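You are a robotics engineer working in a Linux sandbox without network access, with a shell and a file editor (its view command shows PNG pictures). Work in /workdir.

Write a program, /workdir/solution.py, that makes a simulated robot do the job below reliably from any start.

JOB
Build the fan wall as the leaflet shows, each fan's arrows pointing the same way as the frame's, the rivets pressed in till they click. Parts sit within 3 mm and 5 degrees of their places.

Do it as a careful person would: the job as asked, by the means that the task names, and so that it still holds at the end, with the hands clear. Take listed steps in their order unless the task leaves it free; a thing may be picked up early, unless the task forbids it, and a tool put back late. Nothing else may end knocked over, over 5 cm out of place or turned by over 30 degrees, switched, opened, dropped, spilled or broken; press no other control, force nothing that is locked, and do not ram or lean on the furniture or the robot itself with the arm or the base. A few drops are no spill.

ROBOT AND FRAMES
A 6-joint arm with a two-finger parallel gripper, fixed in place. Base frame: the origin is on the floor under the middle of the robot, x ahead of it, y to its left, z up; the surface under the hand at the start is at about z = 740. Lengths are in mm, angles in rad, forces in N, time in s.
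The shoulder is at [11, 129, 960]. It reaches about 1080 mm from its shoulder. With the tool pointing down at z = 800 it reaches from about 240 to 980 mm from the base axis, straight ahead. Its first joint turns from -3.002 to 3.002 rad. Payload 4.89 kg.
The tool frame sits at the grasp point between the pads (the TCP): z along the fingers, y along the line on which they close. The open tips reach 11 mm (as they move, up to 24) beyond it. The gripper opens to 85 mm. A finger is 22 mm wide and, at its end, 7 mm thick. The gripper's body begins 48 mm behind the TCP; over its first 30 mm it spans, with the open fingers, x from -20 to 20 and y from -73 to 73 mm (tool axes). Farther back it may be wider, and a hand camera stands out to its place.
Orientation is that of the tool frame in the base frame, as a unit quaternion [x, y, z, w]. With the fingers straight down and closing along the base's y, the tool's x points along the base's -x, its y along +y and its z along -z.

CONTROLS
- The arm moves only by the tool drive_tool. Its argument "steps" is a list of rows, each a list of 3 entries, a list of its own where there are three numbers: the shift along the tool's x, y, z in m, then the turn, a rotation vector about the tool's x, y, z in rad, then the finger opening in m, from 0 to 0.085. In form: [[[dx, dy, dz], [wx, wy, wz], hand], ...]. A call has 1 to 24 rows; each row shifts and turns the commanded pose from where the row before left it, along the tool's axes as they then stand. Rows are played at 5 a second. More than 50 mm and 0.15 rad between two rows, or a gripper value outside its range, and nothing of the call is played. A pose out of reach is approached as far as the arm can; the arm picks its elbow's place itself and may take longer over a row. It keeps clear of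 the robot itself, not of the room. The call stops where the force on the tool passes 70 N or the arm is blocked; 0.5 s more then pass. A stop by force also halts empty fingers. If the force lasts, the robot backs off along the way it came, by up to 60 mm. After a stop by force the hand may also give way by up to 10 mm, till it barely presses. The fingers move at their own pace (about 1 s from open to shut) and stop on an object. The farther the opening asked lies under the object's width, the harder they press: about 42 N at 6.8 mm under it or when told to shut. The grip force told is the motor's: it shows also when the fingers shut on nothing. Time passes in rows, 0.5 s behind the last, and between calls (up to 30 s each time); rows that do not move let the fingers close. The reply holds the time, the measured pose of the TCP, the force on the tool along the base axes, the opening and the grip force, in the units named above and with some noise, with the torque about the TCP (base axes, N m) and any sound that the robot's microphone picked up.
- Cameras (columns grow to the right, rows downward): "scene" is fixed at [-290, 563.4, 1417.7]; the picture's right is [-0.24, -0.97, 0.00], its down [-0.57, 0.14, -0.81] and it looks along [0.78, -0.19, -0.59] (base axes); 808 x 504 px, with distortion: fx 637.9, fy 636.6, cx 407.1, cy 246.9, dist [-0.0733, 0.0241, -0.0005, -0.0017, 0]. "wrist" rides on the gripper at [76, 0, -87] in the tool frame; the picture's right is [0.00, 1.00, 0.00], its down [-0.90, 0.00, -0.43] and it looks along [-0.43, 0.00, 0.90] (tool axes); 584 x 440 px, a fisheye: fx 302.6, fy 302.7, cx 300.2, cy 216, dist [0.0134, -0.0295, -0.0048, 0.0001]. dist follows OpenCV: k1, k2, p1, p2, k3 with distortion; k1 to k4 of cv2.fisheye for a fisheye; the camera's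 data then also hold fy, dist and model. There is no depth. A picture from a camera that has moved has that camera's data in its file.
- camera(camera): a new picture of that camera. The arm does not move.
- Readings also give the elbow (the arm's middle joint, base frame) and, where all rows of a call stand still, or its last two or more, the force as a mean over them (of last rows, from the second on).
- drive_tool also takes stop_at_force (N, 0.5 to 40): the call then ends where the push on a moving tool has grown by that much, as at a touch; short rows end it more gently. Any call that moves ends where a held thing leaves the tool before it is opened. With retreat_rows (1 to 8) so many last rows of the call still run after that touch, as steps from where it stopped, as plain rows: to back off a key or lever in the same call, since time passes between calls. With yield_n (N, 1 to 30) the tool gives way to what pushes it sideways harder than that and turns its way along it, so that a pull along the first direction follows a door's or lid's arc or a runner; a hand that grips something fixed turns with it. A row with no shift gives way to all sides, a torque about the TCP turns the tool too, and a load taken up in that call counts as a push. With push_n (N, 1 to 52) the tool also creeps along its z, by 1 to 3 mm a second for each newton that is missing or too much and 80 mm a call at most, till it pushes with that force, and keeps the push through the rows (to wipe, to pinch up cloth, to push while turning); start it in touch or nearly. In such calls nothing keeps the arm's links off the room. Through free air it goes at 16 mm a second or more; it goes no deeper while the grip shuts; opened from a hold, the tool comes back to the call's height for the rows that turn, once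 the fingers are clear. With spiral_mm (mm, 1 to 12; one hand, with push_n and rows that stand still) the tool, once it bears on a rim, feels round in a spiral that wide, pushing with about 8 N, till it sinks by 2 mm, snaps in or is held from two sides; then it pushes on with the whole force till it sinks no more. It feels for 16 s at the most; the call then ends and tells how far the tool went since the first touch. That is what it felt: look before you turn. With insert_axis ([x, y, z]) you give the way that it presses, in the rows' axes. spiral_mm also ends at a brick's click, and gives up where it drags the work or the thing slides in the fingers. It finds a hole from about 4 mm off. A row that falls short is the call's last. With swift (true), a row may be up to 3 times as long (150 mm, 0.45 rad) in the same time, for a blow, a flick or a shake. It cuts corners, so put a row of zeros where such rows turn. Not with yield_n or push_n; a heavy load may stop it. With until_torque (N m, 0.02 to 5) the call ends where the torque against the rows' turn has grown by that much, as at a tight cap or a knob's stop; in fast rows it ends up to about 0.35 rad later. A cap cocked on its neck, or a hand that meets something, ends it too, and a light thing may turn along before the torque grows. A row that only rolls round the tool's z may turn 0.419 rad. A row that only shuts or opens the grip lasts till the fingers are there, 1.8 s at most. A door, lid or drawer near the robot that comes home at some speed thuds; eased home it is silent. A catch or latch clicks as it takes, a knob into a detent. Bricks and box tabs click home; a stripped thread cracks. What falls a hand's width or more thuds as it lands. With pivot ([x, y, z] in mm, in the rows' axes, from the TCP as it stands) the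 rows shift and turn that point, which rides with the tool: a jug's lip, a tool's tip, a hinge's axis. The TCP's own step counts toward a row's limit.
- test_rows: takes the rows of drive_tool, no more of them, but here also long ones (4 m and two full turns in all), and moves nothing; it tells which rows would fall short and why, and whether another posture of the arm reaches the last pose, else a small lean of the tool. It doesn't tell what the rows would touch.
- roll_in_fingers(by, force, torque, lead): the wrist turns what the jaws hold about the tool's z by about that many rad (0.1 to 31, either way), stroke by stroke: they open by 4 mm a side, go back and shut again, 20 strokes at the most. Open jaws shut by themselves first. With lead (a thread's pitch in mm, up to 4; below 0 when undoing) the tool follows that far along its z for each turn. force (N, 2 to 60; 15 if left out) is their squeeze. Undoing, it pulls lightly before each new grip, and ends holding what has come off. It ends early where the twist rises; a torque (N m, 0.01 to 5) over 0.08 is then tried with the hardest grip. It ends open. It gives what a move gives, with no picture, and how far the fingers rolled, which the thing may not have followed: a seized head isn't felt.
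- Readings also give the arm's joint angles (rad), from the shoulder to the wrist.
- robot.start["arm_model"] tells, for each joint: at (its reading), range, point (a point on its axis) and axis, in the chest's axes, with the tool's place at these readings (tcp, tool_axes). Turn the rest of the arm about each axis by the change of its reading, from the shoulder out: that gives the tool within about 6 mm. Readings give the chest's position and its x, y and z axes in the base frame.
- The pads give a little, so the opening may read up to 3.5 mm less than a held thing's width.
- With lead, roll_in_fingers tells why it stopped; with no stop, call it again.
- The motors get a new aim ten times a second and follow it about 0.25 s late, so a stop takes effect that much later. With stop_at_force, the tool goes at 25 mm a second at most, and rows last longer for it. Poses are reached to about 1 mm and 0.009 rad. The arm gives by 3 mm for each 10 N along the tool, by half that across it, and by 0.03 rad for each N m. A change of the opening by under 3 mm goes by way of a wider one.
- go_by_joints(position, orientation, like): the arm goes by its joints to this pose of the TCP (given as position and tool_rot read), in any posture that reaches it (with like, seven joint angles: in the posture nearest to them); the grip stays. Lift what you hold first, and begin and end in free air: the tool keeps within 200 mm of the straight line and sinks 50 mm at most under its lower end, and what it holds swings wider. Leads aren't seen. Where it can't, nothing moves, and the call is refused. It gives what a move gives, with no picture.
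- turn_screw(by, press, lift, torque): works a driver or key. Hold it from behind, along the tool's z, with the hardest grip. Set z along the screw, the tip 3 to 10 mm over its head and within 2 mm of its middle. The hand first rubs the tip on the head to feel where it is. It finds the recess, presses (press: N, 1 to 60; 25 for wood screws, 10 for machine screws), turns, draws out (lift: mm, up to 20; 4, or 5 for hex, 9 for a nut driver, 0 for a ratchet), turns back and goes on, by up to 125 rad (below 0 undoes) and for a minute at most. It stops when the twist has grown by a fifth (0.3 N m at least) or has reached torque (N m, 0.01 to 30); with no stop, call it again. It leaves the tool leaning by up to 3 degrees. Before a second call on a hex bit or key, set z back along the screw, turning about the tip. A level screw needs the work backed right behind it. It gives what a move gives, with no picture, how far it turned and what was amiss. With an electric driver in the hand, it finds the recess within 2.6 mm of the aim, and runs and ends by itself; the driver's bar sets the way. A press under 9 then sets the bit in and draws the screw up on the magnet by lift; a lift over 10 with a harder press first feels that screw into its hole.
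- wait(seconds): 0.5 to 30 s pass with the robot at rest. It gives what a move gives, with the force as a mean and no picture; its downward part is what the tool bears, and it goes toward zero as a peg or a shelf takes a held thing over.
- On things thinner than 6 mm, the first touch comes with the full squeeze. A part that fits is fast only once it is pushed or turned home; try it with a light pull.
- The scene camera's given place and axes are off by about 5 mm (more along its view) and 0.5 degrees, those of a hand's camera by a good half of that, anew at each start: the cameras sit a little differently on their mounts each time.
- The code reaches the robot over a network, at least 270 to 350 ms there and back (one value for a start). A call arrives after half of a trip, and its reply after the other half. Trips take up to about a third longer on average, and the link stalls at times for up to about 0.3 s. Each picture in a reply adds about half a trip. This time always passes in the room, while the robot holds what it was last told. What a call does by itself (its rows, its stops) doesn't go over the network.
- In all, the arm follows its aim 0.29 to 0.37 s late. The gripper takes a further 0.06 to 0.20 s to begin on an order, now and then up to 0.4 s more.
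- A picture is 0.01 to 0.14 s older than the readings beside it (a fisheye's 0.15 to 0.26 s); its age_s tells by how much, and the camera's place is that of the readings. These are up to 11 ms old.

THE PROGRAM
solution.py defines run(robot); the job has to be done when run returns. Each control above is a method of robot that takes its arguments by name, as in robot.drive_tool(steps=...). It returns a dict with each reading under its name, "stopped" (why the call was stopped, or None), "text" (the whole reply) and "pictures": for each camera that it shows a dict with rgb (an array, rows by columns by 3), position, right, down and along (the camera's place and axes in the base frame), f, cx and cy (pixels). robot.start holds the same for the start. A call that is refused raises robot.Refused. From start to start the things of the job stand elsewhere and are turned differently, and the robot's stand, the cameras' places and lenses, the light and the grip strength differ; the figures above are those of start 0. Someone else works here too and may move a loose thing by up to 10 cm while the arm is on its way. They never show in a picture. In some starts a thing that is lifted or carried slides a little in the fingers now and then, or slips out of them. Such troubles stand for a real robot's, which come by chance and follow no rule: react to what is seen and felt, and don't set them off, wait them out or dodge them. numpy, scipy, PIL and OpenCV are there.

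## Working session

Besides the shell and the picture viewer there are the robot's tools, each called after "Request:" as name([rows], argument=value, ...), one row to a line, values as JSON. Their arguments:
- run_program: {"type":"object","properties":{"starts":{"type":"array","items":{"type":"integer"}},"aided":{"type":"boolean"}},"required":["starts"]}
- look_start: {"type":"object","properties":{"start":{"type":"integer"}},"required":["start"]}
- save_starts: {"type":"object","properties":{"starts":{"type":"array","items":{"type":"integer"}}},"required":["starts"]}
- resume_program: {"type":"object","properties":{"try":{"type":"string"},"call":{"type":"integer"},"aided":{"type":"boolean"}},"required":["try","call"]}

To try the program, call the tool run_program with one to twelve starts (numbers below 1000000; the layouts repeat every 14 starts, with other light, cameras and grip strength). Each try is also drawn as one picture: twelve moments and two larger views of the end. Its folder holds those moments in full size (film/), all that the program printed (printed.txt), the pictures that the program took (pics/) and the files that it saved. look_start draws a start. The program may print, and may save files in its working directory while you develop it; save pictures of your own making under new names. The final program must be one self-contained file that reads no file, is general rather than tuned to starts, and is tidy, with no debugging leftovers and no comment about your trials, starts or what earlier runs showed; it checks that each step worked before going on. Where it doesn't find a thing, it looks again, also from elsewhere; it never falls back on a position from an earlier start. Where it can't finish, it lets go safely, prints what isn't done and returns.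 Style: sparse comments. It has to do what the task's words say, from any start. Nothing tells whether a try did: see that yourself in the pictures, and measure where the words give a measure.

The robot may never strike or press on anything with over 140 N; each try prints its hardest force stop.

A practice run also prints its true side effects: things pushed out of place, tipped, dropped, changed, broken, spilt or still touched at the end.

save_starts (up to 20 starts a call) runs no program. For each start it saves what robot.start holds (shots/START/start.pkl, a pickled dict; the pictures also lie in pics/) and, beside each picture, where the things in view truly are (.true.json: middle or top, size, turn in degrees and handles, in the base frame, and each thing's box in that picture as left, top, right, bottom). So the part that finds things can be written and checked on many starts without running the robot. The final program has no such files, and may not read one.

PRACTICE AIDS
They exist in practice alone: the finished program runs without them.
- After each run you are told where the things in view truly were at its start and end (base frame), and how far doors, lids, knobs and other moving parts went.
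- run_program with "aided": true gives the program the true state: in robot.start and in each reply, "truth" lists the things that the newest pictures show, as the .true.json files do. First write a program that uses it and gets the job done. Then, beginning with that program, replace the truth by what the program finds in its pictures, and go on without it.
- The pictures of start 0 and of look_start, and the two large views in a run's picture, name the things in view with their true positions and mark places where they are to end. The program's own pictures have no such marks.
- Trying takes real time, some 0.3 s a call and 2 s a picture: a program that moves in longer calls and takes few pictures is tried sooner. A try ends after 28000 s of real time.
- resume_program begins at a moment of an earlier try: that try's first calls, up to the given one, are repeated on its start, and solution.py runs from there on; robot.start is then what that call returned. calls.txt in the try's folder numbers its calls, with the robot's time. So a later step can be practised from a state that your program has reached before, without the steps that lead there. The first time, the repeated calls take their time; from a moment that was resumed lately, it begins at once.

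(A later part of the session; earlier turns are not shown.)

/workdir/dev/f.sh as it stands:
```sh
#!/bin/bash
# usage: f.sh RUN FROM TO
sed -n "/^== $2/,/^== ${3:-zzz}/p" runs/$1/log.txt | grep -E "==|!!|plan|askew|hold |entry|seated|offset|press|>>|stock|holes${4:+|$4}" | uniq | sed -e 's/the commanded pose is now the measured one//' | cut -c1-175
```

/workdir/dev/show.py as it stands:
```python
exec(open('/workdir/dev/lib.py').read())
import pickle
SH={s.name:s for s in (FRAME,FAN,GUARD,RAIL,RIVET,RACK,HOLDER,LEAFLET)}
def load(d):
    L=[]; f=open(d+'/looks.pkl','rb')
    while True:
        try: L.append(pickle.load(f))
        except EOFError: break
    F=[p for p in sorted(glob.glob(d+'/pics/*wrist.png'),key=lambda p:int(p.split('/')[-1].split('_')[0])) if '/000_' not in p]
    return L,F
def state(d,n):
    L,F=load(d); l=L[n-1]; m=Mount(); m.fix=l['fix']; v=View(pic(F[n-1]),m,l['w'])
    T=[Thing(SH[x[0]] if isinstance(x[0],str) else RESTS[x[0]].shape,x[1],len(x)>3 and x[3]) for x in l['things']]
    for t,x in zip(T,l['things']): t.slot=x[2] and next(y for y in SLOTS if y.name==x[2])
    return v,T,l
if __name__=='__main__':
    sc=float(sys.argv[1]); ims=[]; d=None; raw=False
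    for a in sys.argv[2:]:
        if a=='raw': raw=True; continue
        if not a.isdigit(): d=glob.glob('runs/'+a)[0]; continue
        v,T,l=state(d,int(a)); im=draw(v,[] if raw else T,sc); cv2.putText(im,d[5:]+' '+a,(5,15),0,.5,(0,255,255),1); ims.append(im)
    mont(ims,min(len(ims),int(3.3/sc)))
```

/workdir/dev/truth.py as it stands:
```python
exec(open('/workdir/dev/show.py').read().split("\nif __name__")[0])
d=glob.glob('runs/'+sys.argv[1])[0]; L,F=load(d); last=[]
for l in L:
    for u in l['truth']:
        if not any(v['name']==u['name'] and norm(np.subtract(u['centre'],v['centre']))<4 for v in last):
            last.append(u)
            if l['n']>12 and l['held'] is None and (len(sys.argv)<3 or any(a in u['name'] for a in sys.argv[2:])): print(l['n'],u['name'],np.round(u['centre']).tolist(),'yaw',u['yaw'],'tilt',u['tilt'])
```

```bash
cd /workdir; dev/f.sh 018_start29 "fan 3" zzz "confirm fan|look|grasp|carry" | cut -c1-170 | grep -v "w 85" | head -48; echo ...; tail -32 runs/018_start29/log.txt | cut -c1-170
```

```text
== fan 3
  plan fan(0) q0.97 [393.8, 960.6, 780.0] truth[-0.2, -0.3, 0.0] tilt 0 w 80 cost 3.2 z [-0.1, 0.5, -0.9] [273.8, 810.6, 780.0]
  confirm fan(0) q0.96 [393.7, 960.8, 780.0] truth[-0.1, -0.6, 0.0] tilt 0 moved 0.2 
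  confirm fan(0) q0.95 [393.7, 960.8, 780.0] truth[-0.1, -0.6, 0.0] tilt 0 moved 0.0 
  confirm fan(0) q0.84 [393.9, 960.9, 780.0] truth[-0.3, -0.7, 0.1] tilt 0 moved 0.2 
  confirm fan(0) q0.88 [393.8, 960.8, 779.9] truth[-0.2, -0.6, 0.1] tilt 0 moved 0.1 
  grasp 80.3 80
== fan 3
  carry 7 heights [32, 32, 32, 32, 32, 45, 45] to [275.6, 803.4, 838.3]
  look 23 t 282.6 w 80.3
  hold fan(0) q0.91 [273.3, 810.0, 824.6] truth[0.3, 0.2, 0.4] tilt 0 shift [0.1, -0.0, 0.5] 0
== fan 3
  plan fan(0) q0.97 [273.8, 810.6, 780.0] truth[-0.2, -0.4, 45.0] tilt 0 w 38 cost 0.0 z [0.0, 0.0, -1.0] None
  look 24 t 312.2 w 79.8
  confirm fan(0) q0.07 [272.2, 810.0, 780.0] truth[1.5, 0.1, 69.0] tilt 30 moved 1.7 
!! the fan is not where it was
   >> ['heard: thud']
  askew top rail(askew 81) q0.29 [333.5, 585.8, 900.2] truth[81.1, -77.5, -142.2] tilt 0
  stock fan(90) q0.78 [310.8, 820.3, 759.0] truth[-0.2, -0.1, 0.1] tilt 90
== fan 3
  plan fan(90) q0.78 [310.8, 820.3, 759.0] truth[-0.2, -0.1, 0.1] tilt 90 w 80 cost 3.2 z [-0.0, -0.0, -1.0] [220.8, 820.3, 759.0]
  confirm fan(90) q0.91 [311.1, 820.0, 759.0] truth[-0.5, 0.2, 0.0] tilt 90 moved 0.4 
  confirm fan(90) q0.91 [311.1, 820.0, 759.0] truth[-0.5, 0.2, 0.0] tilt 90 moved 0.0 
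  confirm fan(90) q0.97 [310.8, 820.2, 759.0] truth[-0.2, 0.1, 0.1] tilt 90 moved 0.4 
  confirm fan(90) q0.93 [310.9, 820.1, 758.9] truth[-0.3, 0.1, 0.1] tilt 90 moved 0.1 
  grasp 80.0 80
== fan 3
  carry 5 heights [37, 37, 32, 45, 45] to [220.8, 820.6, 812.9]
  look 31 t 407.0 w 80.0
  hold fan(90) q0.80 [219.4, 819.8, 803.8] truth[0.2, 0.5, 1.2] tilt 90 shift [-0.2, 0.0, 0.5] -2
== fan 3
  plan fan(90) q0.78 [220.8, 820.3, 759.0] truth[-1.2, -0.1, 46.0] tilt 90 w 80 cost 3.2 z [-0.7, 0.0, -0.7] [250.8, 820.3, 780.0]
  confirm fan(90) q1.00 [221.6, 820.9, 759.0] truth[0.0, 0.4, 0.0] tilt 90 moved 0.9 
  confirm fan(90) q1.00 [221.6, 820.9, 759.0] truth[0.0, 0.4, 0.0] tilt 90 moved 0.0 
  confirm fan(90) q0.98 [221.4, 820.9, 759.0] truth[0.2, 0.3, 0.0] tilt 90 moved 0.2 
  confirm fan(90) q0.99 [221.4, 820.9, 759.0] truth[0.2, 0.3, 0.0] tilt 90 moved 0.0 
  grasp 80.2 80
== fan 3
  carry 15 heights [49, 45, 35, 35, 35, 34, 34, 33, 33, 32, 32, 32, 33, 43, 45] to [241.8, 820.3, 833.7]
  look 34 t 451.7 w 80.2
  hold fan(0) q0.93 [251.8, 820.1, 824.3] truth[-1.2, 0.1, 0.7] tilt 0 shift [-0.3, 0.0, 0.9] 0
== fan 3
  plan fan(0) q0.78 [250.8, 820.3, 780.0] truth[-0.2, -0.1, 45.0] tilt 0 w 38 cost 0.0 z [0.0, 0.0, -1.0] None
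  look 35 t 476.7 w 80.0
  confirm fan(0) q0.07 [252.2, 818.9, 780.0] truth[-2.5, 1.3, 71.0] tilt 45 moved 1.9 
!! the fan is not where it was
   >> ['heard: thud']
  askew top rail(askew 62) q0.33 [367.0, 591.9, 894.5] truth[47.6, -83.7, -136.5] tilt 0
...
  look 79 t 1124.8 w 85.2
  confirm fan(90) q0.84 [143.4, 848.2, 759.0] truth[0.3, 0.1, -0.0] tilt 90 moved 0.2 
  confirm fan(90) q0.86 [143.3, 848.2, 759.0] truth[0.3, 0.1, -0.0] tilt 90 moved 0.1 
    2  at [112.1, 844.8, 790.3] err [-0.9, 0.1, -1.0] [-0.3, 2.4, -4.9] F [-0.3, -0.2, 0.7] M [3.0, 2.0, 2.0] w 85.2
    8 {'stop_at_force': 7} at [134.9, 847.1, 768.2] err [0.4, 0.1, -1.6] [-0.3, 2.4, -4.9] F [0.5, -0.2, -0.2] M [-3.0, 0.0, 0.0] w 85.2
    2  at [134.8, 847.1, 768.4] err [0.1, -0.1, -0.5] [-0.3, 2.4, -4.9] F [0.2, 0.7, 0.4] M [0.0, -2.0, 0.0] w 85.2
  grasp 80.3 80
    5 {'stop_at_force': 25} at [134.0, 847.3, 787.8] err [-0.7, 0.1, -1.1] [-0.3, 2.4, -4.9] F [0.7, 0.8, -1.4] M [0.0, 3.0, 2.0] w 80.3
== fan 3
  carry 15 heights [36, 36, 36, 35, 35, 34, 34, 33, 33, 32, 32, 32, 33, 43, 45] to [122.4, 849.3, 833.7]
    17  at [122.6, 849.7, 833.8] err [0.2, 0.3, 0.0] [-3.2, 1.4, -5.2] F [-0.1, -0.6, -1.5] M [1.0, 1.0, 4.0] w 80.3
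    2  at [122.6, 849.7, 833.5] err [0.3, 0.4, -0.3] [-3.7, -0.5, -7.0] F [0.3, -0.3, -2.7] M [1.0, -6.0, 3.0] w 80.3
  look 80 t 1143.2 w 80.3
  hold fan(0) q0.86 [112.1, 848.6, 824.3] truth[0.5, -0.4, 0.6] tilt 0 shift [-0.2, -0.0, 1.0] 0
    2  at [122.2, 849.7, 819.1] err [-0.2, 0.7, -0.0] [2.2, 1.6, -3.1] F [0.2, 0.1, -1.5] M [-3.0, -2.0, 3.0] w 80.3
    5 {'stop_at_force': 4} at [122.2, 848.1, 799.2] err [-0.3, -0.9, 0.1] [2.2, 1.6, -3.1] F [-0.3, 0.4, -1.6] M [-1.0, -6.0, -2.0] w 80.3
    11 {'stop_at_force': 4} at [122.3, 848.9, 789.1] err [-0.2, -0.1, 12.0] [1.4, 1.6, -4.9] F [0.2, 0.5, 0.6] M [-8.0, -4.0, -2.0] w 80.3
    6 {'stop_at_force': 4} at [122.3, 848.8, 789.0] err [-0.1, -0.2, 11.9] [1.4, 1.6, -4.9] F [0.2, 1.0, 0.5] M [-7.0, -4.0, 1.0] w 80.3
    2  at [122.3, 848.8, 789.5] err [-0.2, -0.2, -0.3] [2.2, 1.6, -3.1] F [0.3, -0.9, -2.1] M [5.0, -2.0, -1.0] w 80.3
    3  at [136.7, 850.0, 804.0] err [0.2, -0.6, 0.1] [2.2, 1.6, -3.1] F [0.0, -0.4, 0.3] M [2.0, -2.0, 3.0] w 85.0
== fan 3
  plan fan(0) q0.84 [113.0, 848.3, 780.0] truth[-0.3, -0.0, 45.0] tilt 0 w 38 cost 0.0 z [0.0, 0.0, -1.0] None
!! no clear way
== fan 3
  plan fan(0) q0.84 [113.0, 848.3, 780.0] truth[-0.3, -0.0, 45.0] tilt 0 w 38 cost 0.7 z [-0.0, 0.2, -1.0] None
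!! no clear way
== fan 3
  plan fan(0) q0.84 [113.0, 848.3, 780.0] truth[-0.3, -0.0, 45.0] tilt 0 w 38 cost 0.0 z [0.0, 0.0, -1.0] None
!! no clear way
== fan 3
  plan fan(0) q0.84 [113.0, 848.3, 780.0] truth[-0.3, -0.0, 45.0] tilt 0 w 38 cost 0.7 z [-0.0, 0.2, -1.0] None
!! no clear way
```

```bash
cd /workdir; dev/f.sh 018_start31 "fan 3" zzz "confirm fan|grasp" | cut -c1-150 | grep -v -E "^==|stock" | tail -62; python dev/truth.py 018_start31 | tail
```

```text
!! the fan is not where it was
   >> ['heard: thud']
  plan fan(90) q0.77 [206.1, 864.5, 759.0] truth[-0.4, 0.3, 0.1] tilt 90 w 80 cost 3.2 z [0.0, -0.0, -1.0] [176.1, 834.5, 759.0]
  confirm fan(90) q0.97 [206.5, 864.4, 759.0] truth[-0.8, 0.4, 0.1] tilt 90 moved 0.3 
  confirm fan(90) q0.98 [206.5, 864.5, 759.0] truth[-0.8, 0.3, 0.1] tilt 90 moved 0.0 
  confirm fan(90) q0.92 [206.5, 864.4, 758.9] truth[-0.8, 0.4, 0.1] tilt 90 moved 0.1 
  confirm fan(90) q0.93 [206.5, 864.4, 758.9] truth[-0.8, 0.4, 0.2] tilt 90 moved 0.0 
  grasp 79.9 80
  hold fan(90) q0.91 [177.9, 834.6, 803.1] truth[-0.2, 0.2, 1.0] tilt 90 shift [-0.2, -0.3, 0.9] 0
  plan fan(90) q0.77 [176.1, 834.5, 759.0] truth[1.6, 0.3, 45.1] tilt 90 w 80 cost 3.2 z [-0.7, -0.0, -0.7] [206.1, 834.5, 780.0]
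  confirm fan(90) q0.91 [175.1, 833.7, 759.0] truth[-0.4, 0.1, 0.1] tilt 90 moved 1.3 
  confirm fan(90) q0.91 [175.1, 833.7, 759.0] truth[-0.4, 0.1, 0.1] tilt 90 moved 0.0 
  confirm fan(90) q0.93 [175.1, 833.7, 759.0] truth[-0.4, 0.1, 0.1] tilt 90 moved 0.0 
  confirm fan(90) q0.92 [175.1, 833.7, 759.0] truth[-0.4, 0.1, 0.1] tilt 90 moved 0.0 
  grasp 80.2 80
  hold fan(0) q0.92 [207.0, 834.2, 824.5] truth[-1.3, 0.6, -0.4] tilt 0 shift [-0.7, -0.4, 1.1] 0
  plan fan(0) q0.77 [206.1, 834.5, 780.0] truth[-0.4, 0.3, 44.1] tilt 0 w 38 cost 0.0 z [0.0, 0.0, -1.0] None
  confirm fan(0) q0.03 [205.9, 836.9, 780.0] truth[0.9, -3.1, 72.1] tilt 45 moved 2.4 
!! the fan is not where it was
   >> ['heard: thud']
  askew fan(askew 89) q0.80 [204.6, 888.5, 758.5] truth[0.1, 0.3, 0.6] tilt 90
  plan fan(askew 89) q0.80 [204.6, 888.5, 758.5] truth[0.1, 0.3, 0.6] tilt 90 w 80 cost 3.2 z [0.7, 0.0, -0.7] [174.6, 828.5, 780.0]
  confirm fan(askew 89) q0.91 [204.3, 888.8, 758.5] truth[0.5, 0.0, 0.5] tilt 90 moved 0.5 
  confirm fan(askew 89) q0.91 [204.3, 888.8, 758.5] truth[0.5, 0.0, 0.5] tilt 90 moved 0.0 
  confirm fan(askew 90) q0.93 [204.2, 888.8, 758.6] truth[0.5, 0.0, 0.5] tilt 90 moved 0.1 
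  confirm fan(askew 90) q0.92 [204.2, 888.8, 758.6] truth[0.5, 0.1, 0.5] tilt 90 moved 0.1 
  grasp 80.2 80
  hold fan(askew 90) q0.92 [174.9, 829.0, 824.1] truth[-0.2, -1.2, 0.0] tilt 90 shift [-0.1, -0.3, 1.2] 0
  plan fan(90) q0.80 [174.6, 828.5, 780.0] truth[0.1, -0.7, 44.1] tilt 90 w 38 cost 1.5 z [-0.7, 0.0, -0.7] [204.6, 828.5, 780.0]
  confirm fan(90) q0.07 [173.5, 829.5, 780.0] truth[26.2, -0.7, 71.1] tilt 90 moved 1.6 
!! the fan is not where it was
   >> ['heard: thud']
  plan fan(90) q0.72 [280.4, 812.1, 759.0] truth[0.3, -0.3, 0.1] tilt 90 w 80 cost 3.2 z [-0.4, 0.6, -0.7] [280.4, 812.1, 780.0]
  confirm fan(90) q0.80 [280.2, 811.8, 759.0] truth[0.5, 0.0, 0.1] tilt 90 moved 0.4 
  confirm fan(90) q0.80 [280.2, 811.8, 759.0] truth[0.5, 0.0, 0.1] tilt 90 moved 0.0 
  confirm fan(90) q0.89 [280.4, 811.7, 759.0] truth[0.3, 0.1, 0.1] tilt 90 moved 0.2 
  confirm fan(90) q0.83 [280.3, 811.7, 759.0] truth[0.4, 0.1, 0.1] tilt 90 moved 0.1 
  grasp 80.0 80
   >> ['stopped in row 14: the held thing left the tool; ']
!! stopped in row 14: the held thing left the tool; 
  askew fan(askew 91) q0.81 [270.0, 816.2, 758.5] truth[-0.4, -0.4, 0.6] tilt 90
  plan fan(askew 91) q0.81 [270.0, 816.2, 758.5] truth[-0.4, -0.4, 0.6] tilt 90 w 80 cost 3.2 z [-0.4, 0.6, -0.7] [270.0, 816.2, 780.0]
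  confirm fan(askew 90) q0.80 [269.7, 815.6, 758.5] truth[-0.1, 0.2, 0.6] tilt 90 moved 0.6 
  confirm fan(askew 90) q0.80 [269.8, 815.6, 758.5] truth[-0.1, 0.2, 0.6] tilt 90 moved 0.0 
  confirm fan(askew 90) q0.82 [269.7, 815.7, 758.5] truth[-0.1, 0.1, 0.6] tilt 90 moved 0.1 
  confirm fan(askew 90) q0.81 [269.7, 815.7, 758.4] truth[-0.1, 0.1, 0.6] tilt 90 moved 0.0 
  grasp 80.1 80
  hold fan(askew 0) q0.88 [271.2, 814.9, 824.2] truth[-1.6, 0.9, -0.1] tilt 1 shift [-0.5, -0.4, 0.7] 0
  plan fan(0) q0.81 [270.0, 816.2, 780.0] truth[-0.4, -0.4, 44.1] tilt 1 w 38 cost 0.7 z [0.1, 0.2, -1.0] None
  confirm fan(0) q0.02 [270.7, 815.9, 780.0] truth[-1.1, -4.1, 74.1] tilt 32 moved 0.8 
!! the fan is not where it was
   >> ['heard: thud']
  plan fan(90) q0.73 [280.2, 845.3, 759.0] truth[-0.5, 0.5, 0.1] tilt 90 w 80 cost 3.2 z [-0.7, 0.2, -0.7] [280.2, 815.3, 780.0]
  confirm fan(90) q0.84 [280.1, 845.0, 759.0] truth[-0.4, 0.8, 0.1] tilt 90 moved 0.3 
  confirm fan(90) q0.84 [280.1, 845.0, 759.0] truth[-0.4, 0.8, 0.1] tilt 90 moved 0.0 
  confirm fan(90) q0.93 [280.3, 844.8, 759.0] truth[-0.6, 1.0, 0.1] tilt 90 moved 0.3 
  confirm fan(90) q0.92 [280.2, 844.9, 759.0] truth[-0.5, 0.9, 0.1] tilt 90 moved 0.1 
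  grasp 79.9 80
  hold fan(90) q0.35 [280.1, 813.5, 827.1] truth[-0.3, -0.7, -47.1] tilt 90 shift [1.0, -0.6, -1.2] 0
  plan fan(90) q0.73 [280.2, 815.3, 780.0] truth[-0.5, -2.6, 0.1] tilt 90 w 38 cost 1.5 z [0.8, -0.3, -0.5] [220.2, 815.3, 780.0]
   >> ['stopped in row 7: the held thing left the tool; ']
!! stopped in row 7: the held thing left the tool; 
70 bay fan [230.0, 830.0, 759.0] yaw -101.0 tilt 90
73 bay fan [200.0, 827.0, 850.0] yaw 168.0 tilt 33
74 bay fan [205.0, 864.0, 759.0] yaw 169.0 tilt 90
81 bay fan [174.0, 833.0, 759.0] yaw 94.0 tilt 90
84 bay fan [206.0, 833.0, 852.0] yaw -177.0 tilt 45
85 bay fan [204.0, 888.0, 759.0] yaw 179.0 tilt 90
93 bay fan [280.0, 811.0, 759.0] yaw 38.0 tilt 90
99 bay fan [269.0, 815.0, 759.0] yaw 38.0 tilt 90
106 bay fan [269.0, 811.0, 854.0] yaw 157.0 tilt 32
107 bay fan [279.0, 845.0, 759.0] yaw 160.0 tilt 90
```

```bash
cd /workdir; ls; wc -l src/*.py solution.py; cat dev/ed.py; cat dev/s.sh dev/f.sh
```

```text
dev
pics
runs
shots
solution.py
src
src_v1
src_v2
src_v3
start0
v
   129 src/a_geometry.py
   340 src/b_shapes.py
   372 src/c_vision.py
   137 src/d_arm.py
   840 src/e_job.py
    30 src/f_dbg.py
  1848 solution.py
  3696 total
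A,B,C,D,E,F=['/workdir/src/'+n for n in ('a_geometry.py','b_shapes.py','c_vision.py','d_arm.py','e_job.py','f_dbg.py')]
def sub(path, old, new):
    s=open(path).read()
    assert s.count(old)==1, (path, s.count(old), old[:70])
    open(path,'w').write(s.replace(old,new))
def span(path, first, nxt, new):
    s=open(path).read()
    assert s.count(first)==1, (path, s.count(first), first)
    i=s.index(first); j=s.index(nxt,i+1) if nxt else len(s)
    open(path,'w').write(s[:i]+new+s[j:])
#!/bin/bash
# short story of runs: s.sh '017_*'
for r in runs/$1; do echo "# $r"; grep -E "^==|entry|!!|press" $r/log.txt | uniq | sed -e 's/ short 0 doubt.*//' -e 's/  entry (0, 0) left /e/' -e 's/  entry //' -e 's/ left /:/' -e 's/stopped in row \([0-9]*\): the held thing left.*/SLIP\1/' -e 's/  press 8/p/' -e 's/ True//' -e 's/== \(.\)[a-z]* /|\1/' | cut -c1-60 | tr '\n' ' ' | sed -e 's/\(|[a-z][0-9]\) \1/\1/g'; echo; done
#!/bin/bash
# usage: f.sh RUN FROM TO
sed -n "/^== $2/,/^== ${3:-zzz}/p" runs/$1/log.txt | grep -E "==|!!|plan|askew|hold |entry|seated|offset|press|>>|stock|holes${4:+|$4}" | uniq | sed -e 's/the commanded pose is now the measured one//' | cut -c1-175
```

```bash
cd /workdir; sed -n 1,420p src/e_job.py
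```

```text
# ---------------------------------------------------------------- the bench

class Chart:
    """The grid that maps of the table share."""
    cell = 5

    def __init__(self, grid):
        self.corner, self.size = grid[0, 0, :2], len(grid)

    def cells(self, points):
        return np.clip(np.rint((points[..., :2] - self.corner) / self.cell), 0, self.size - 1).astype(np.int32)

    def read(self, image, points):
        cells = self.cells(points)
        return image[cells[..., 1], cells[..., 0]]

    def depth(self, mask):
        """How far inside the mask each place is."""
        padded = np.pad(mask.astype(np.uint8), 1)
        return self.cell * cv2.distanceTransform(padded, cv2.DIST_L2, 3)[1:-1, 1:-1]


class Relief:
    """How high things stand near each place, and how much harm a part could do or come to if it fell there."""

    def __init__(self, chart, inland, things):
        height = np.zeros(inland.shape, np.float32)
        for corners in sorted((corners_of(*b) for b in boxes_of(things)), key=lambda c: c[:, 2].max()):
            cv2.fillConvexPoly(height, cv2.convexHull(chart.cells(corners)), corners[:, 2].max() - TABLE)
        self.near = [cv2.dilate(height, cv2.getStructuringElement(cv2.MORPH_ELLIPSE, (n, n))) for n in (11, 17, 33)]
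        self.danger = 11 - 2 * ramp(chart.depth(height == 0), 30, 110) - 8 * ramp(inland, 50, 170)
        self.chart = chart

    def harm(self, points):
        return self.chart.read(self.danger, points)

    def heights(self, way, balls):
        """The least heights along a way that keep the balls clear; neither end goes lower than it is."""
        points = balls[:, :3] @ way[:, :3, :3].transpose(0, 2, 1) + way[:, None, :3, 3]
        under = np.choose(np.digitize(balls[:, 3], (7, 18)), [self.chart.read(near, points) for near in self.near])
        lift = (TABLE + np.maximum(under + 26, 32) - points[..., 2] + balls[:, 3]).max(1)
        lift[[0, -1]] = np.maximum(lift[[0, -1]], 0)
        steps = np.arange(len(way))
        return (way[:, 2, 3] + lift - 26 * np.maximum(abs(steps - steps[:, None]) - 1, 0)).max(1)


class Bench:
    """What is known to be on the table, and looks and moves that keep clear of it."""

    def __init__(self, robot):
        self.robot, self.arm, self.mount = robot, Arm(robot), Mount()
        self.things, self.pictures = [], 0
        self.frame = self.ahead = self.middle = self.chart = self.room = self.inland = None
        self.held = self.hold = self.width = None

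    def others(self, *but):
        return [t for t in self.things if t not in but and t is not self.held]

    def obstacles(self, *but):
        return pack(boxes_of(self.others(*but)))

    def loose(self, shape):
        return [t for t in self.others() if t.shape is shape and not t.slot]

    def look(self):
        arm = self.arm
        arm.play([arm.aim])
        view = View(self.robot.camera(camera='wrist')['pictures']['wrist'], self.mount, arm.width)
        self.pictures += 1
        shift = (view.tool - arm.T)[:3, 3] / min(self.pictures, 12)
        arm.bias, arm.T = arm.bias + shift, shifted(arm.T, shift)
        if self.held:
            self.held.T = view.tool @ self.hold
            view.hand += self.held.boxes(1.5)
        seen(self, view)  #dbg
        return view

    def gap(self, T, balls, boxes):
        """The least gap between the robot and the boxes at this pose; None if it can't be taken."""
        posture = self.arm.posture(T)
        if posture is None:
            return None
        balls = np.vstack([placed(T, balls), posture[3]])
        return clearance(balls, boxes) if (balls[:, 2] - balls[:, 3]).min() > TABLE + 0.5 else -99.0

    def riding(self):
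        carried = [placed(self.hold, self.held.shape.balls)] if self.held else []
        return np.vstack([hand_balls(np.clip(self.arm.width, 0, 85))] + carried)

    def shortfall(self, poses, balls, boxes, bound):
        """By how much a way through the poses comes too close to something."""
        ends = [(T, self.gap(T, balls, boxes) or 0) for T in (poses[0], poses[-1])]
        worst, joint = 0.0, self.arm.posture(poses[0])[1]
        for A, B in zip(poses, poses[1:]):
            for T in self.arm.line(A, B, 24):
                gap = self.gap(T, balls, boxes)
                if gap is None or abs(self.arm.posture(T)[1] - joint) > 1:
                    return np.inf
                joint = self.arm.posture(T)[1]
                need = min([24] + [g - 2 + 0.2 * norm((T - E)[:2, 3]) for E, g in ends])
                worst = max(worst, need - gap + (50 if gap < min(need, 1) else 0))
                if worst >= bound:
                    return worst
        return worst

    def travel(self, goal):
        """Goes up, across and down, as low as is safe."""
        arm, balls, boxes = self.arm, self.riding(), self.obstacles()
        start = arm.aim if arm.posture(arm.aim) else arm.within_reach(arm.aim)

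        def raised(T, height, radius=np.inf):
            return arm.within_reach(shifted(T, Z * max(0, TABLE + height - lowest(T, balls))), radius)

        distance, angle = apart(start, goal)
        ways = [[start, goal]] if distance < 70 and angle < 0.3 else []
        if self.held and not ways and self.carry(start, goal):
            return
        ways += [[start, raised(start, h), raised(start, h, r), raised(goal, h, r), raised(goal, h), goal]
                 for r in (np.inf, 720, 560) for h in (130, 170, 220, 300)]
        best, least = None, 50
        for way in ways:
            short = self.shortfall(way, balls, boxes, least)
            if short < least:
                best, least = way, short
            if least == 0:
                break
        if best is None:
            raise Stuck('no clear way')
        log('  travel', [w is best for w in ways].index(True), 'short %.1f' % least, 'to', goal[:3, 3])  #dbg
        arm.go(*best[:-1])
        self.check_grip()
        arm.go(goal)
        self.check_grip()

    def rise(self):
        arm = self.arm
        self.travel(arm.within_reach(shifted(arm.aim, Z * max(0, TABLE + 200 - arm.aim[2, 3]))))

    def relief(self):
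        return Relief(self.chart, self.inland, self.others())

    def carry(self, start, goal):
        """Takes the held part low over the table, and where it can, round things and away from the edge."""
        arm, balls, boxes, relief = self.arm, self.riding(), self.obstacles(), self.relief()
        a, b = start[:3, 3], np.r_[goal[:2, 3], start[2, 3]]
        turns = arm.line(start, goal)
        vias = [(a + b) / 2 + (x, y, 0) for x, y in product(range(-420, 421, 70), repeat=2)]
        vias = [p for p in vias if norm(p - a) + norm(p - b) < norm(a - b) + 190]
        vias += [a + out * unit(np.cross(start[:3, 1], Z)) for out in (0, *both(80, 130))]
        ways = []
        for via, T in product(vias, (start, turns[len(turns) // 2], goal)):
            T = pose(via, T[:3, :3])
            if arm.posture(T):
                way = np.array([start] + arm.line(start, T, 40) + arm.line(T, pose(b, goal[:3, :3]), 40))
                way[-1, 2, 3] = goal[2, 3]
                way[:, 2, 3] = relief.heights(way, balls)
                places = (way @ self.hold)[:, :3, 3]
                fall = places[:, 2] - (start @ self.hold)[2, 3] + lowest(start @ self.hold, self.held.shape.balls)
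                ways.append((relief.harm(places) @ (fall - TABLE + 20), list(way)))
        for _, way in sorted(ways, key=lambda w: w[0])[:40]:
            if self.shortfall([start, *way, goal], balls, boxes, 5) < 5:
                log('  carry', len(way), 'heights', [round(lowest(T, balls) - TABLE) for T in way], 'to', goal[:3, 3])  #dbg
                arm.play(arm.line(arm.aim, way[0]) + way + way[-1:])
                self.check_grip()
                arm.go(goal)
                self.check_grip()
                return True
        return False

    def holds(self):
        return self.arm.width > self.width - min(0.5 * self.width, 16)

    def check_grip(self):
        if self.held and not self.holds():
            self.arm.trouble = self.arm.T[:3, 3]
            raise Upset(f'the {self.held.shape.name} has slipped out')

    def peek(self, point, distance, yaw, outward=0, sideways=0):
        """A slanting picture of a point (degrees), from nearer to the base where the arm can't get there."""
        out, boxes = bearing(point - self.arm.base), self.obstacles()
        for tilt in deg(np.arange(outward, 55, 12)):
            R = rot(toward(out - pi / 2) * tilt + toward(out) * deg(sideways)) @ down(out + deg(yaw), deg(-14))
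            sight = R @ rot(Y * deg(-18))[:, 2]
            T = pose(point - distance * sight - R @ Mount.nominal[:3, 3], R)
            if (self.gap(T, self.riding(), boxes) or 0) > 25 and placed(T, self.riding())[:, 2].min() > TABLE + 60:
                self.travel(T)
                return [self.look()]
        return []

    def sweep(self, bearings=range(-48, 49, 16)):
        views = []
        for out in self.ahead + deg(bearings):
            R = down(out - pi / 2, deg(-14))
            eye = self.arm.base * (1, 1, 0) + 730 * toward(out) + (TABLE + 470) * Z
            self.travel(pose(eye - R @ Mount.nominal[:3, 3], R))
            views.append(self.look())
        return views

    def survey(self):
        """Finds the frame, measures the camera's mount on it, and finds all the rest."""
        plan = Plan([View(self.robot.camera(camera='scene')['pictures']['scene'])], self.arm.base, 1050, 10, [])
        spokes = plan.grid - self.arm.base
        mat = (np.nan_to_num(plan.layer('clear', 0)) > 0.6) & (norm(spokes[..., :2], axis=2) < 1050)
        self.ahead = np.median(bearing(spokes[mat].T)) if mat.any() else bearing(self.arm.T[:3, 3])
        self.middle = (self.arm.base + 720 * toward(self.ahead)) * (1, 1, 0) + TABLE * Z
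        views = []
        for bearings in (range(-48, 49, 16), range(72, -73, -16)):
            views += self.sweep(bearings)
            self.things = find(views, [LEAFLET_STANDS], self.middle, 700, windows=(6, 4, 3, 2))
            for frame in find(views, [FRAME_STANDS], self.middle, 700, self.things, 2, (6, 4, 3, 2)):
                self.things.append(frame)
                close = self.calibrate(frame, views)
                if close:
                    self.frame = frame
                    for leaflet in self.loose(LEAFLET):
                        fit(views, leaflet, ON_TABLE, [frame])
                    self.take_stock(views, self.middle, 750, False)
                    self.map_mat(views + close)
                    return True
                self.things.remove(frame)
        return False

    def calibrate(self, frame, views):
        centre, others = frame.T[:3, 3] + 50 * Z, self.others(frame)
        close = [v for yaw in (120, 30, -60, -150) for v in self.peek(centre, 270, yaw)]
        close += self.peek(centre, 280, -90, 35)
        for found in find(close, [FRAME_STANDS], frame.T[:3, 3], 130, others, 1, (8, 6, 4)):
            frame.T = found.T
            for pictures in (close, close + views):
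                fit(pictures, frame, (8, 8, 0.5, 0.001, 0.001, 0.1), others, windows=(8, 6, 4, 3, 2, 2),
                    mount=self.mount)
            log('calibrated', len(close), self.mount.fix[:3, 3], 1000 * rotvec(self.mount.fix[:3, :3]), tell(frame))  #dbg
            if frame.share > 0.7:
                return close
            self.mount.fix = np.eye(4)
        return []

    def take_stock(self, views, centre, reach, close):
        """Adds the things that the pictures show and that aren't accounted for."""
        for shape, count in STOCK.items():
            missing, found = count - sum(t.shape is shape for t in self.things), []
            for rack in self.loose(RACK) if shape is GUARD and missing else []:
                found = find(views, [GUARD_STANDS], rack.T[:3, 3], 70, self.things, missing)
                found = [t for t in found if t.share > 0.58]
            if len(found) < missing:
                rests = [r for r in RESTS if r.shape is shape]
                found += find(views, rests, centre, reach, self.things + found, missing - len(found))
            found = [t for t in found if t.share > (0.25 if shape is RIVET and not close else 0.55)]
            sure = [t for t in found if t.share > 0.7]
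            if close and shape.grips and len(sure) < missing:
                for thing in find_askew(views, shape, centre, reach, self.things + sure):
                    log('  askew', tell(thing))  #dbg
                    rivals = [t for t in found if overlaps(t, [thing], 0.5)]
                    if thing.share > 0.58 and thing.support > max([35] + [1.25 * t.support for t in rivals]):
                        found = ranked([t for t in found if t not in rivals] + [thing])[:missing]
            self.things += found
            for t in found: log('  stock', tell(t))  #dbg

    def recount(self, views, centre, reach, close):
        """Forgets loose things that the pictures don't show where they were, and takes stock anew."""
        self.confirm(self.frame, views)
        near = [t for t in self.others() if t.shape in STOCK and not t.slot
                and norm((t.T[:3, 3] - centre)[:2]) < reach - 60]
        lost = [t for t in near if not self.confirm(t, views)]
        self.things = [t for t in self.things if t not in lost]
        self.take_stock(views, centre, reach, close)
        self.things += [t for t in lost if not t.shape.grips and not self.loose(t.shape)]

    def views_of(self, point, distance=340):
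        slants = (-90, 0, 30), (-90, 36, 0), (-90, 0, -30), (0, -24, 0)
        return [v for slant in slants for v in self.peek(point * (1, 1, 0) + TABLE * Z, distance, *slant)]

    def look_around(self, point):
        views = self.views_of(point)
        if views:
            self.recount(views, point * (1, 1, 0) + TABLE * Z, 260, True)

    def hunt(self, shape, near):
        """Searches the whole table for a part, at last piece by piece."""
        self.recount(self.sweep(), self.middle, 750, False)
        places = [self.arm.base + r * toward(self.ahead + deg(a)) for r in (600, 880) for a in range(-36, 37, 18)]
        for place in sorted(places, key=lambda p: norm((p - near)[:2])):
            if not self.loose(shape):
                self.look_around(place)

    def map_mat(self, views):
        """How far each place is from the mat's edge, and from that or a thing on it that is not a part."""
        plan = Plan(views, self.middle, 700, Chart.cell, [])
        mat, self.chart = (np.nan_to_num(plan.layer('clear', 0)) > 0.8).astype(np.uint8), Chart(plan.grid)
        self.inland = self.chart.depth(cv2.fillConvexPoly(np.zeros_like(mat), outline_of(mat), 1))
        for part in (t for t in self.things if t.shape.grips):
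            for ball in placed(part.T, part.shape.balls):
                cv2.circle(mat, self.chart.cells(ball).tolist(), int(ball[3] / Chart.cell + 4), 1, -1)
        self.room = self.chart.depth(mat)

    def room_on_mat(self, points):
        return self.chart.read(self.room, points).min()

    def confirm(self, thing, views, windows=(6, 4, 2, 2)):
        """Corrects a thing's place if the pictures show it about where it was."""
        def attempt(alike):
            trial = thing.moved(thing.T @ alike)
            fit(views, trial, NEARLY_THERE if thing.askew else ON_TABLE, self.others(thing), windows=windows)
            return trial

        best = first = attempt(np.eye(4))
        if first.share < 0.68:
            rivals = [t for t in map(attempt, thing.shape.alikes) if t.share > max(0.7, first.share + 0.15)]
            best = max(rivals + [first], key=lambda t: t.support + 15 * (t is first))
        log('  confirm', tell(best), 'moved %.1f' % apart(best.T, thing.T)[0], '' if best is first else 'ALIKE')  #dbg
        there = best.share > (0.48 if thing is self.frame else 0.56)
        if there:
            self.move(thing, best.T)
        return there

    def move(self, thing, T):
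        for part in self.things if thing is self.frame else []:
            if part.slot:
                part.T = T @ inv(thing.T) @ part.T
        thing.T = T

    def track_frame(self, views):
        if self.confirm(self.frame, views):
            return
        centre = self.frame.T[:3, 3]
        views = [v for slant in ((-90, 0, 0), (0, 0, 0), (90, 12, 0)) for v in self.peek(centre, 380, *slant)]
        if not self.confirm(self.frame, views):
            for found in find(views, [FRAME_STANDS], centre, 135, self.loose(LEAFLET), 1, (6, 4, 3, 2)):
                if found.share > 0.5:
                    self.move(self.frame, found.T)
        raise Upset('the frame had to be looked for')


# ---------------------------------------------------------------- the job

# A seat is a part's pose in the frame; short is how far above it the fingers have to let go.
Seat = namedtuple('Seat', 'cost T short yaw')


class Planner(Bench):
    """Chooses parts, grips, and places to set a part down where it has to be taken a second time."""

    def __init__(self, robot):
        super().__init__(robot)
        self.misses = []

    def rate(self, poses, widths, boxes, least):
        """What it costs to take these poses; infinite if one is out of reach or too close to something."""
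        balls, cost = np.vstack([hand_balls(w) for w in widths]), 0.0
        for T in poses:
            gap = self.gap(T, balls, boxes)
            if gap is None or gap < least:
                return np.inf
            _, last, stretch, _ = self.arm.posture(T)
            strain = 0.07 * max(0, stretch - 785, 330 - stretch) + 8 * max(0, abs(last) - 2.6)
            cost = max(cost, 0.35 * max(0, 13 - gap) + strain)
        return cost

    def rate_pick(self, T, grip, boxes, least):
        T = T @ grip.T
        if T[2, 2] > -0.5:
            return np.inf
        poses = [T, shifted(T, 20 * Z), T @ pose(-18 * Z), T @ pose(-36 * Z)]
        lean = np.arccos(min(1, -T[2, 2]))
        return self.rate(poses, (grip.width, grip.opening), boxes, least) + lean * (2 if T[2, 0] > 0 else 5)

    def seats(self, slot, G, width, boxes):
        """The ways to bring a part, held like this, into its place."""
        for short in (0, 6, 12) if slot.entry > 50 else [0]:
            options = []
            for seat in (slot.T @ twin for twin in slot.shape.twins):
                T = shifted(self.frame.T @ seat @ G, short * Z)
                if T[2, 2] < -0.45:
                    poses = [shifted(T, Z * (slot.entry + 6 - short)), T, T @ pose(-20 * Z)]
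                    cost = self.rate(poses, (width, width + slot.release), boxes, 0.5)
                    along = abs(T[:3, 2] @ self.frame.T[:3, 0]) if slot.shape is RIVET else 0
                    if cost < np.inf:
                        options.append(Seat(cost + 8 * along + short, seat, short, self.arm.split(T)[3]))
            if options:
                return options
        return []

    def best_seat(self, seats, start):
        """The cheapest of the seats, counting the turn of the hand that it takes from this pose."""
        yaw = self.arm.split(start)[3]
        seats = [seat._replace(cost=seat.cost + 0.7 * abs(seat.yaw - yaw)) for seat in seats]
        return min(seats, key=lambda seat: seat.cost)

    def plan(self, slot):
        """A part, a grip, and the stopover that is needed if that grip doesn't suit the part's place."""
        shape, parts = slot.shape, self.loose(slot.shape)
        boxes, final, picks = self.obstacles(*parts), {}, []
        for grip in (g for g in shape.grips if g.exact):
            seats = self.seats(slot, grip.T, grip.width, boxes)
            if seats:
                final[grip] = seats
        for part in parts:
            if shape is RIVET:
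                part.T = max((part.T @ twin for twin in shape.twins), key=lambda T: T[2, 0])
            boxes = self.obstacles(part)
            missed = [grip for place, grip in self.misses if norm(place - part.T[:3, 3]) < 25]
            for grip in shape.grips:
                rating = self.rate_pick(part.T, grip, boxes, 1.0)
                if rating < np.inf:
                    cost = grip.cost + rating + len(missed) + 4 * missed.count(grip)
                    picks.append((cost - 40 * part.askew, part, grip, rating))
        picks.sort(key=lambda p: p[0])
        least, best = np.inf, None
        for cost, part, grip, rating in (p for p in picks if p[2] in final):
            cost += self.best_seat(final[grip], part.T @ grip.T).cost + 8 * (rating > 7)
            if cost < least:
                least, best = cost, (part, grip, None)
        wanted = {grip: grip.cost + 1.5 + min(seat.cost for seat in seats) for grip, seats in final.items()}
        for detour, way, onward in self.detours(shape, wanted):
            spots = {}
            for cost, part, grip, _ in islice((p for p in picks if laying(shape, way, p[2]) is not None), 40):
                if cost + detour < least:
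                    if part not in spots:
                        spots[part] = list(islice(self.spots(part, way, onward), 120))
                    stop = self.stopover(part, grip, way, spots[part])
```

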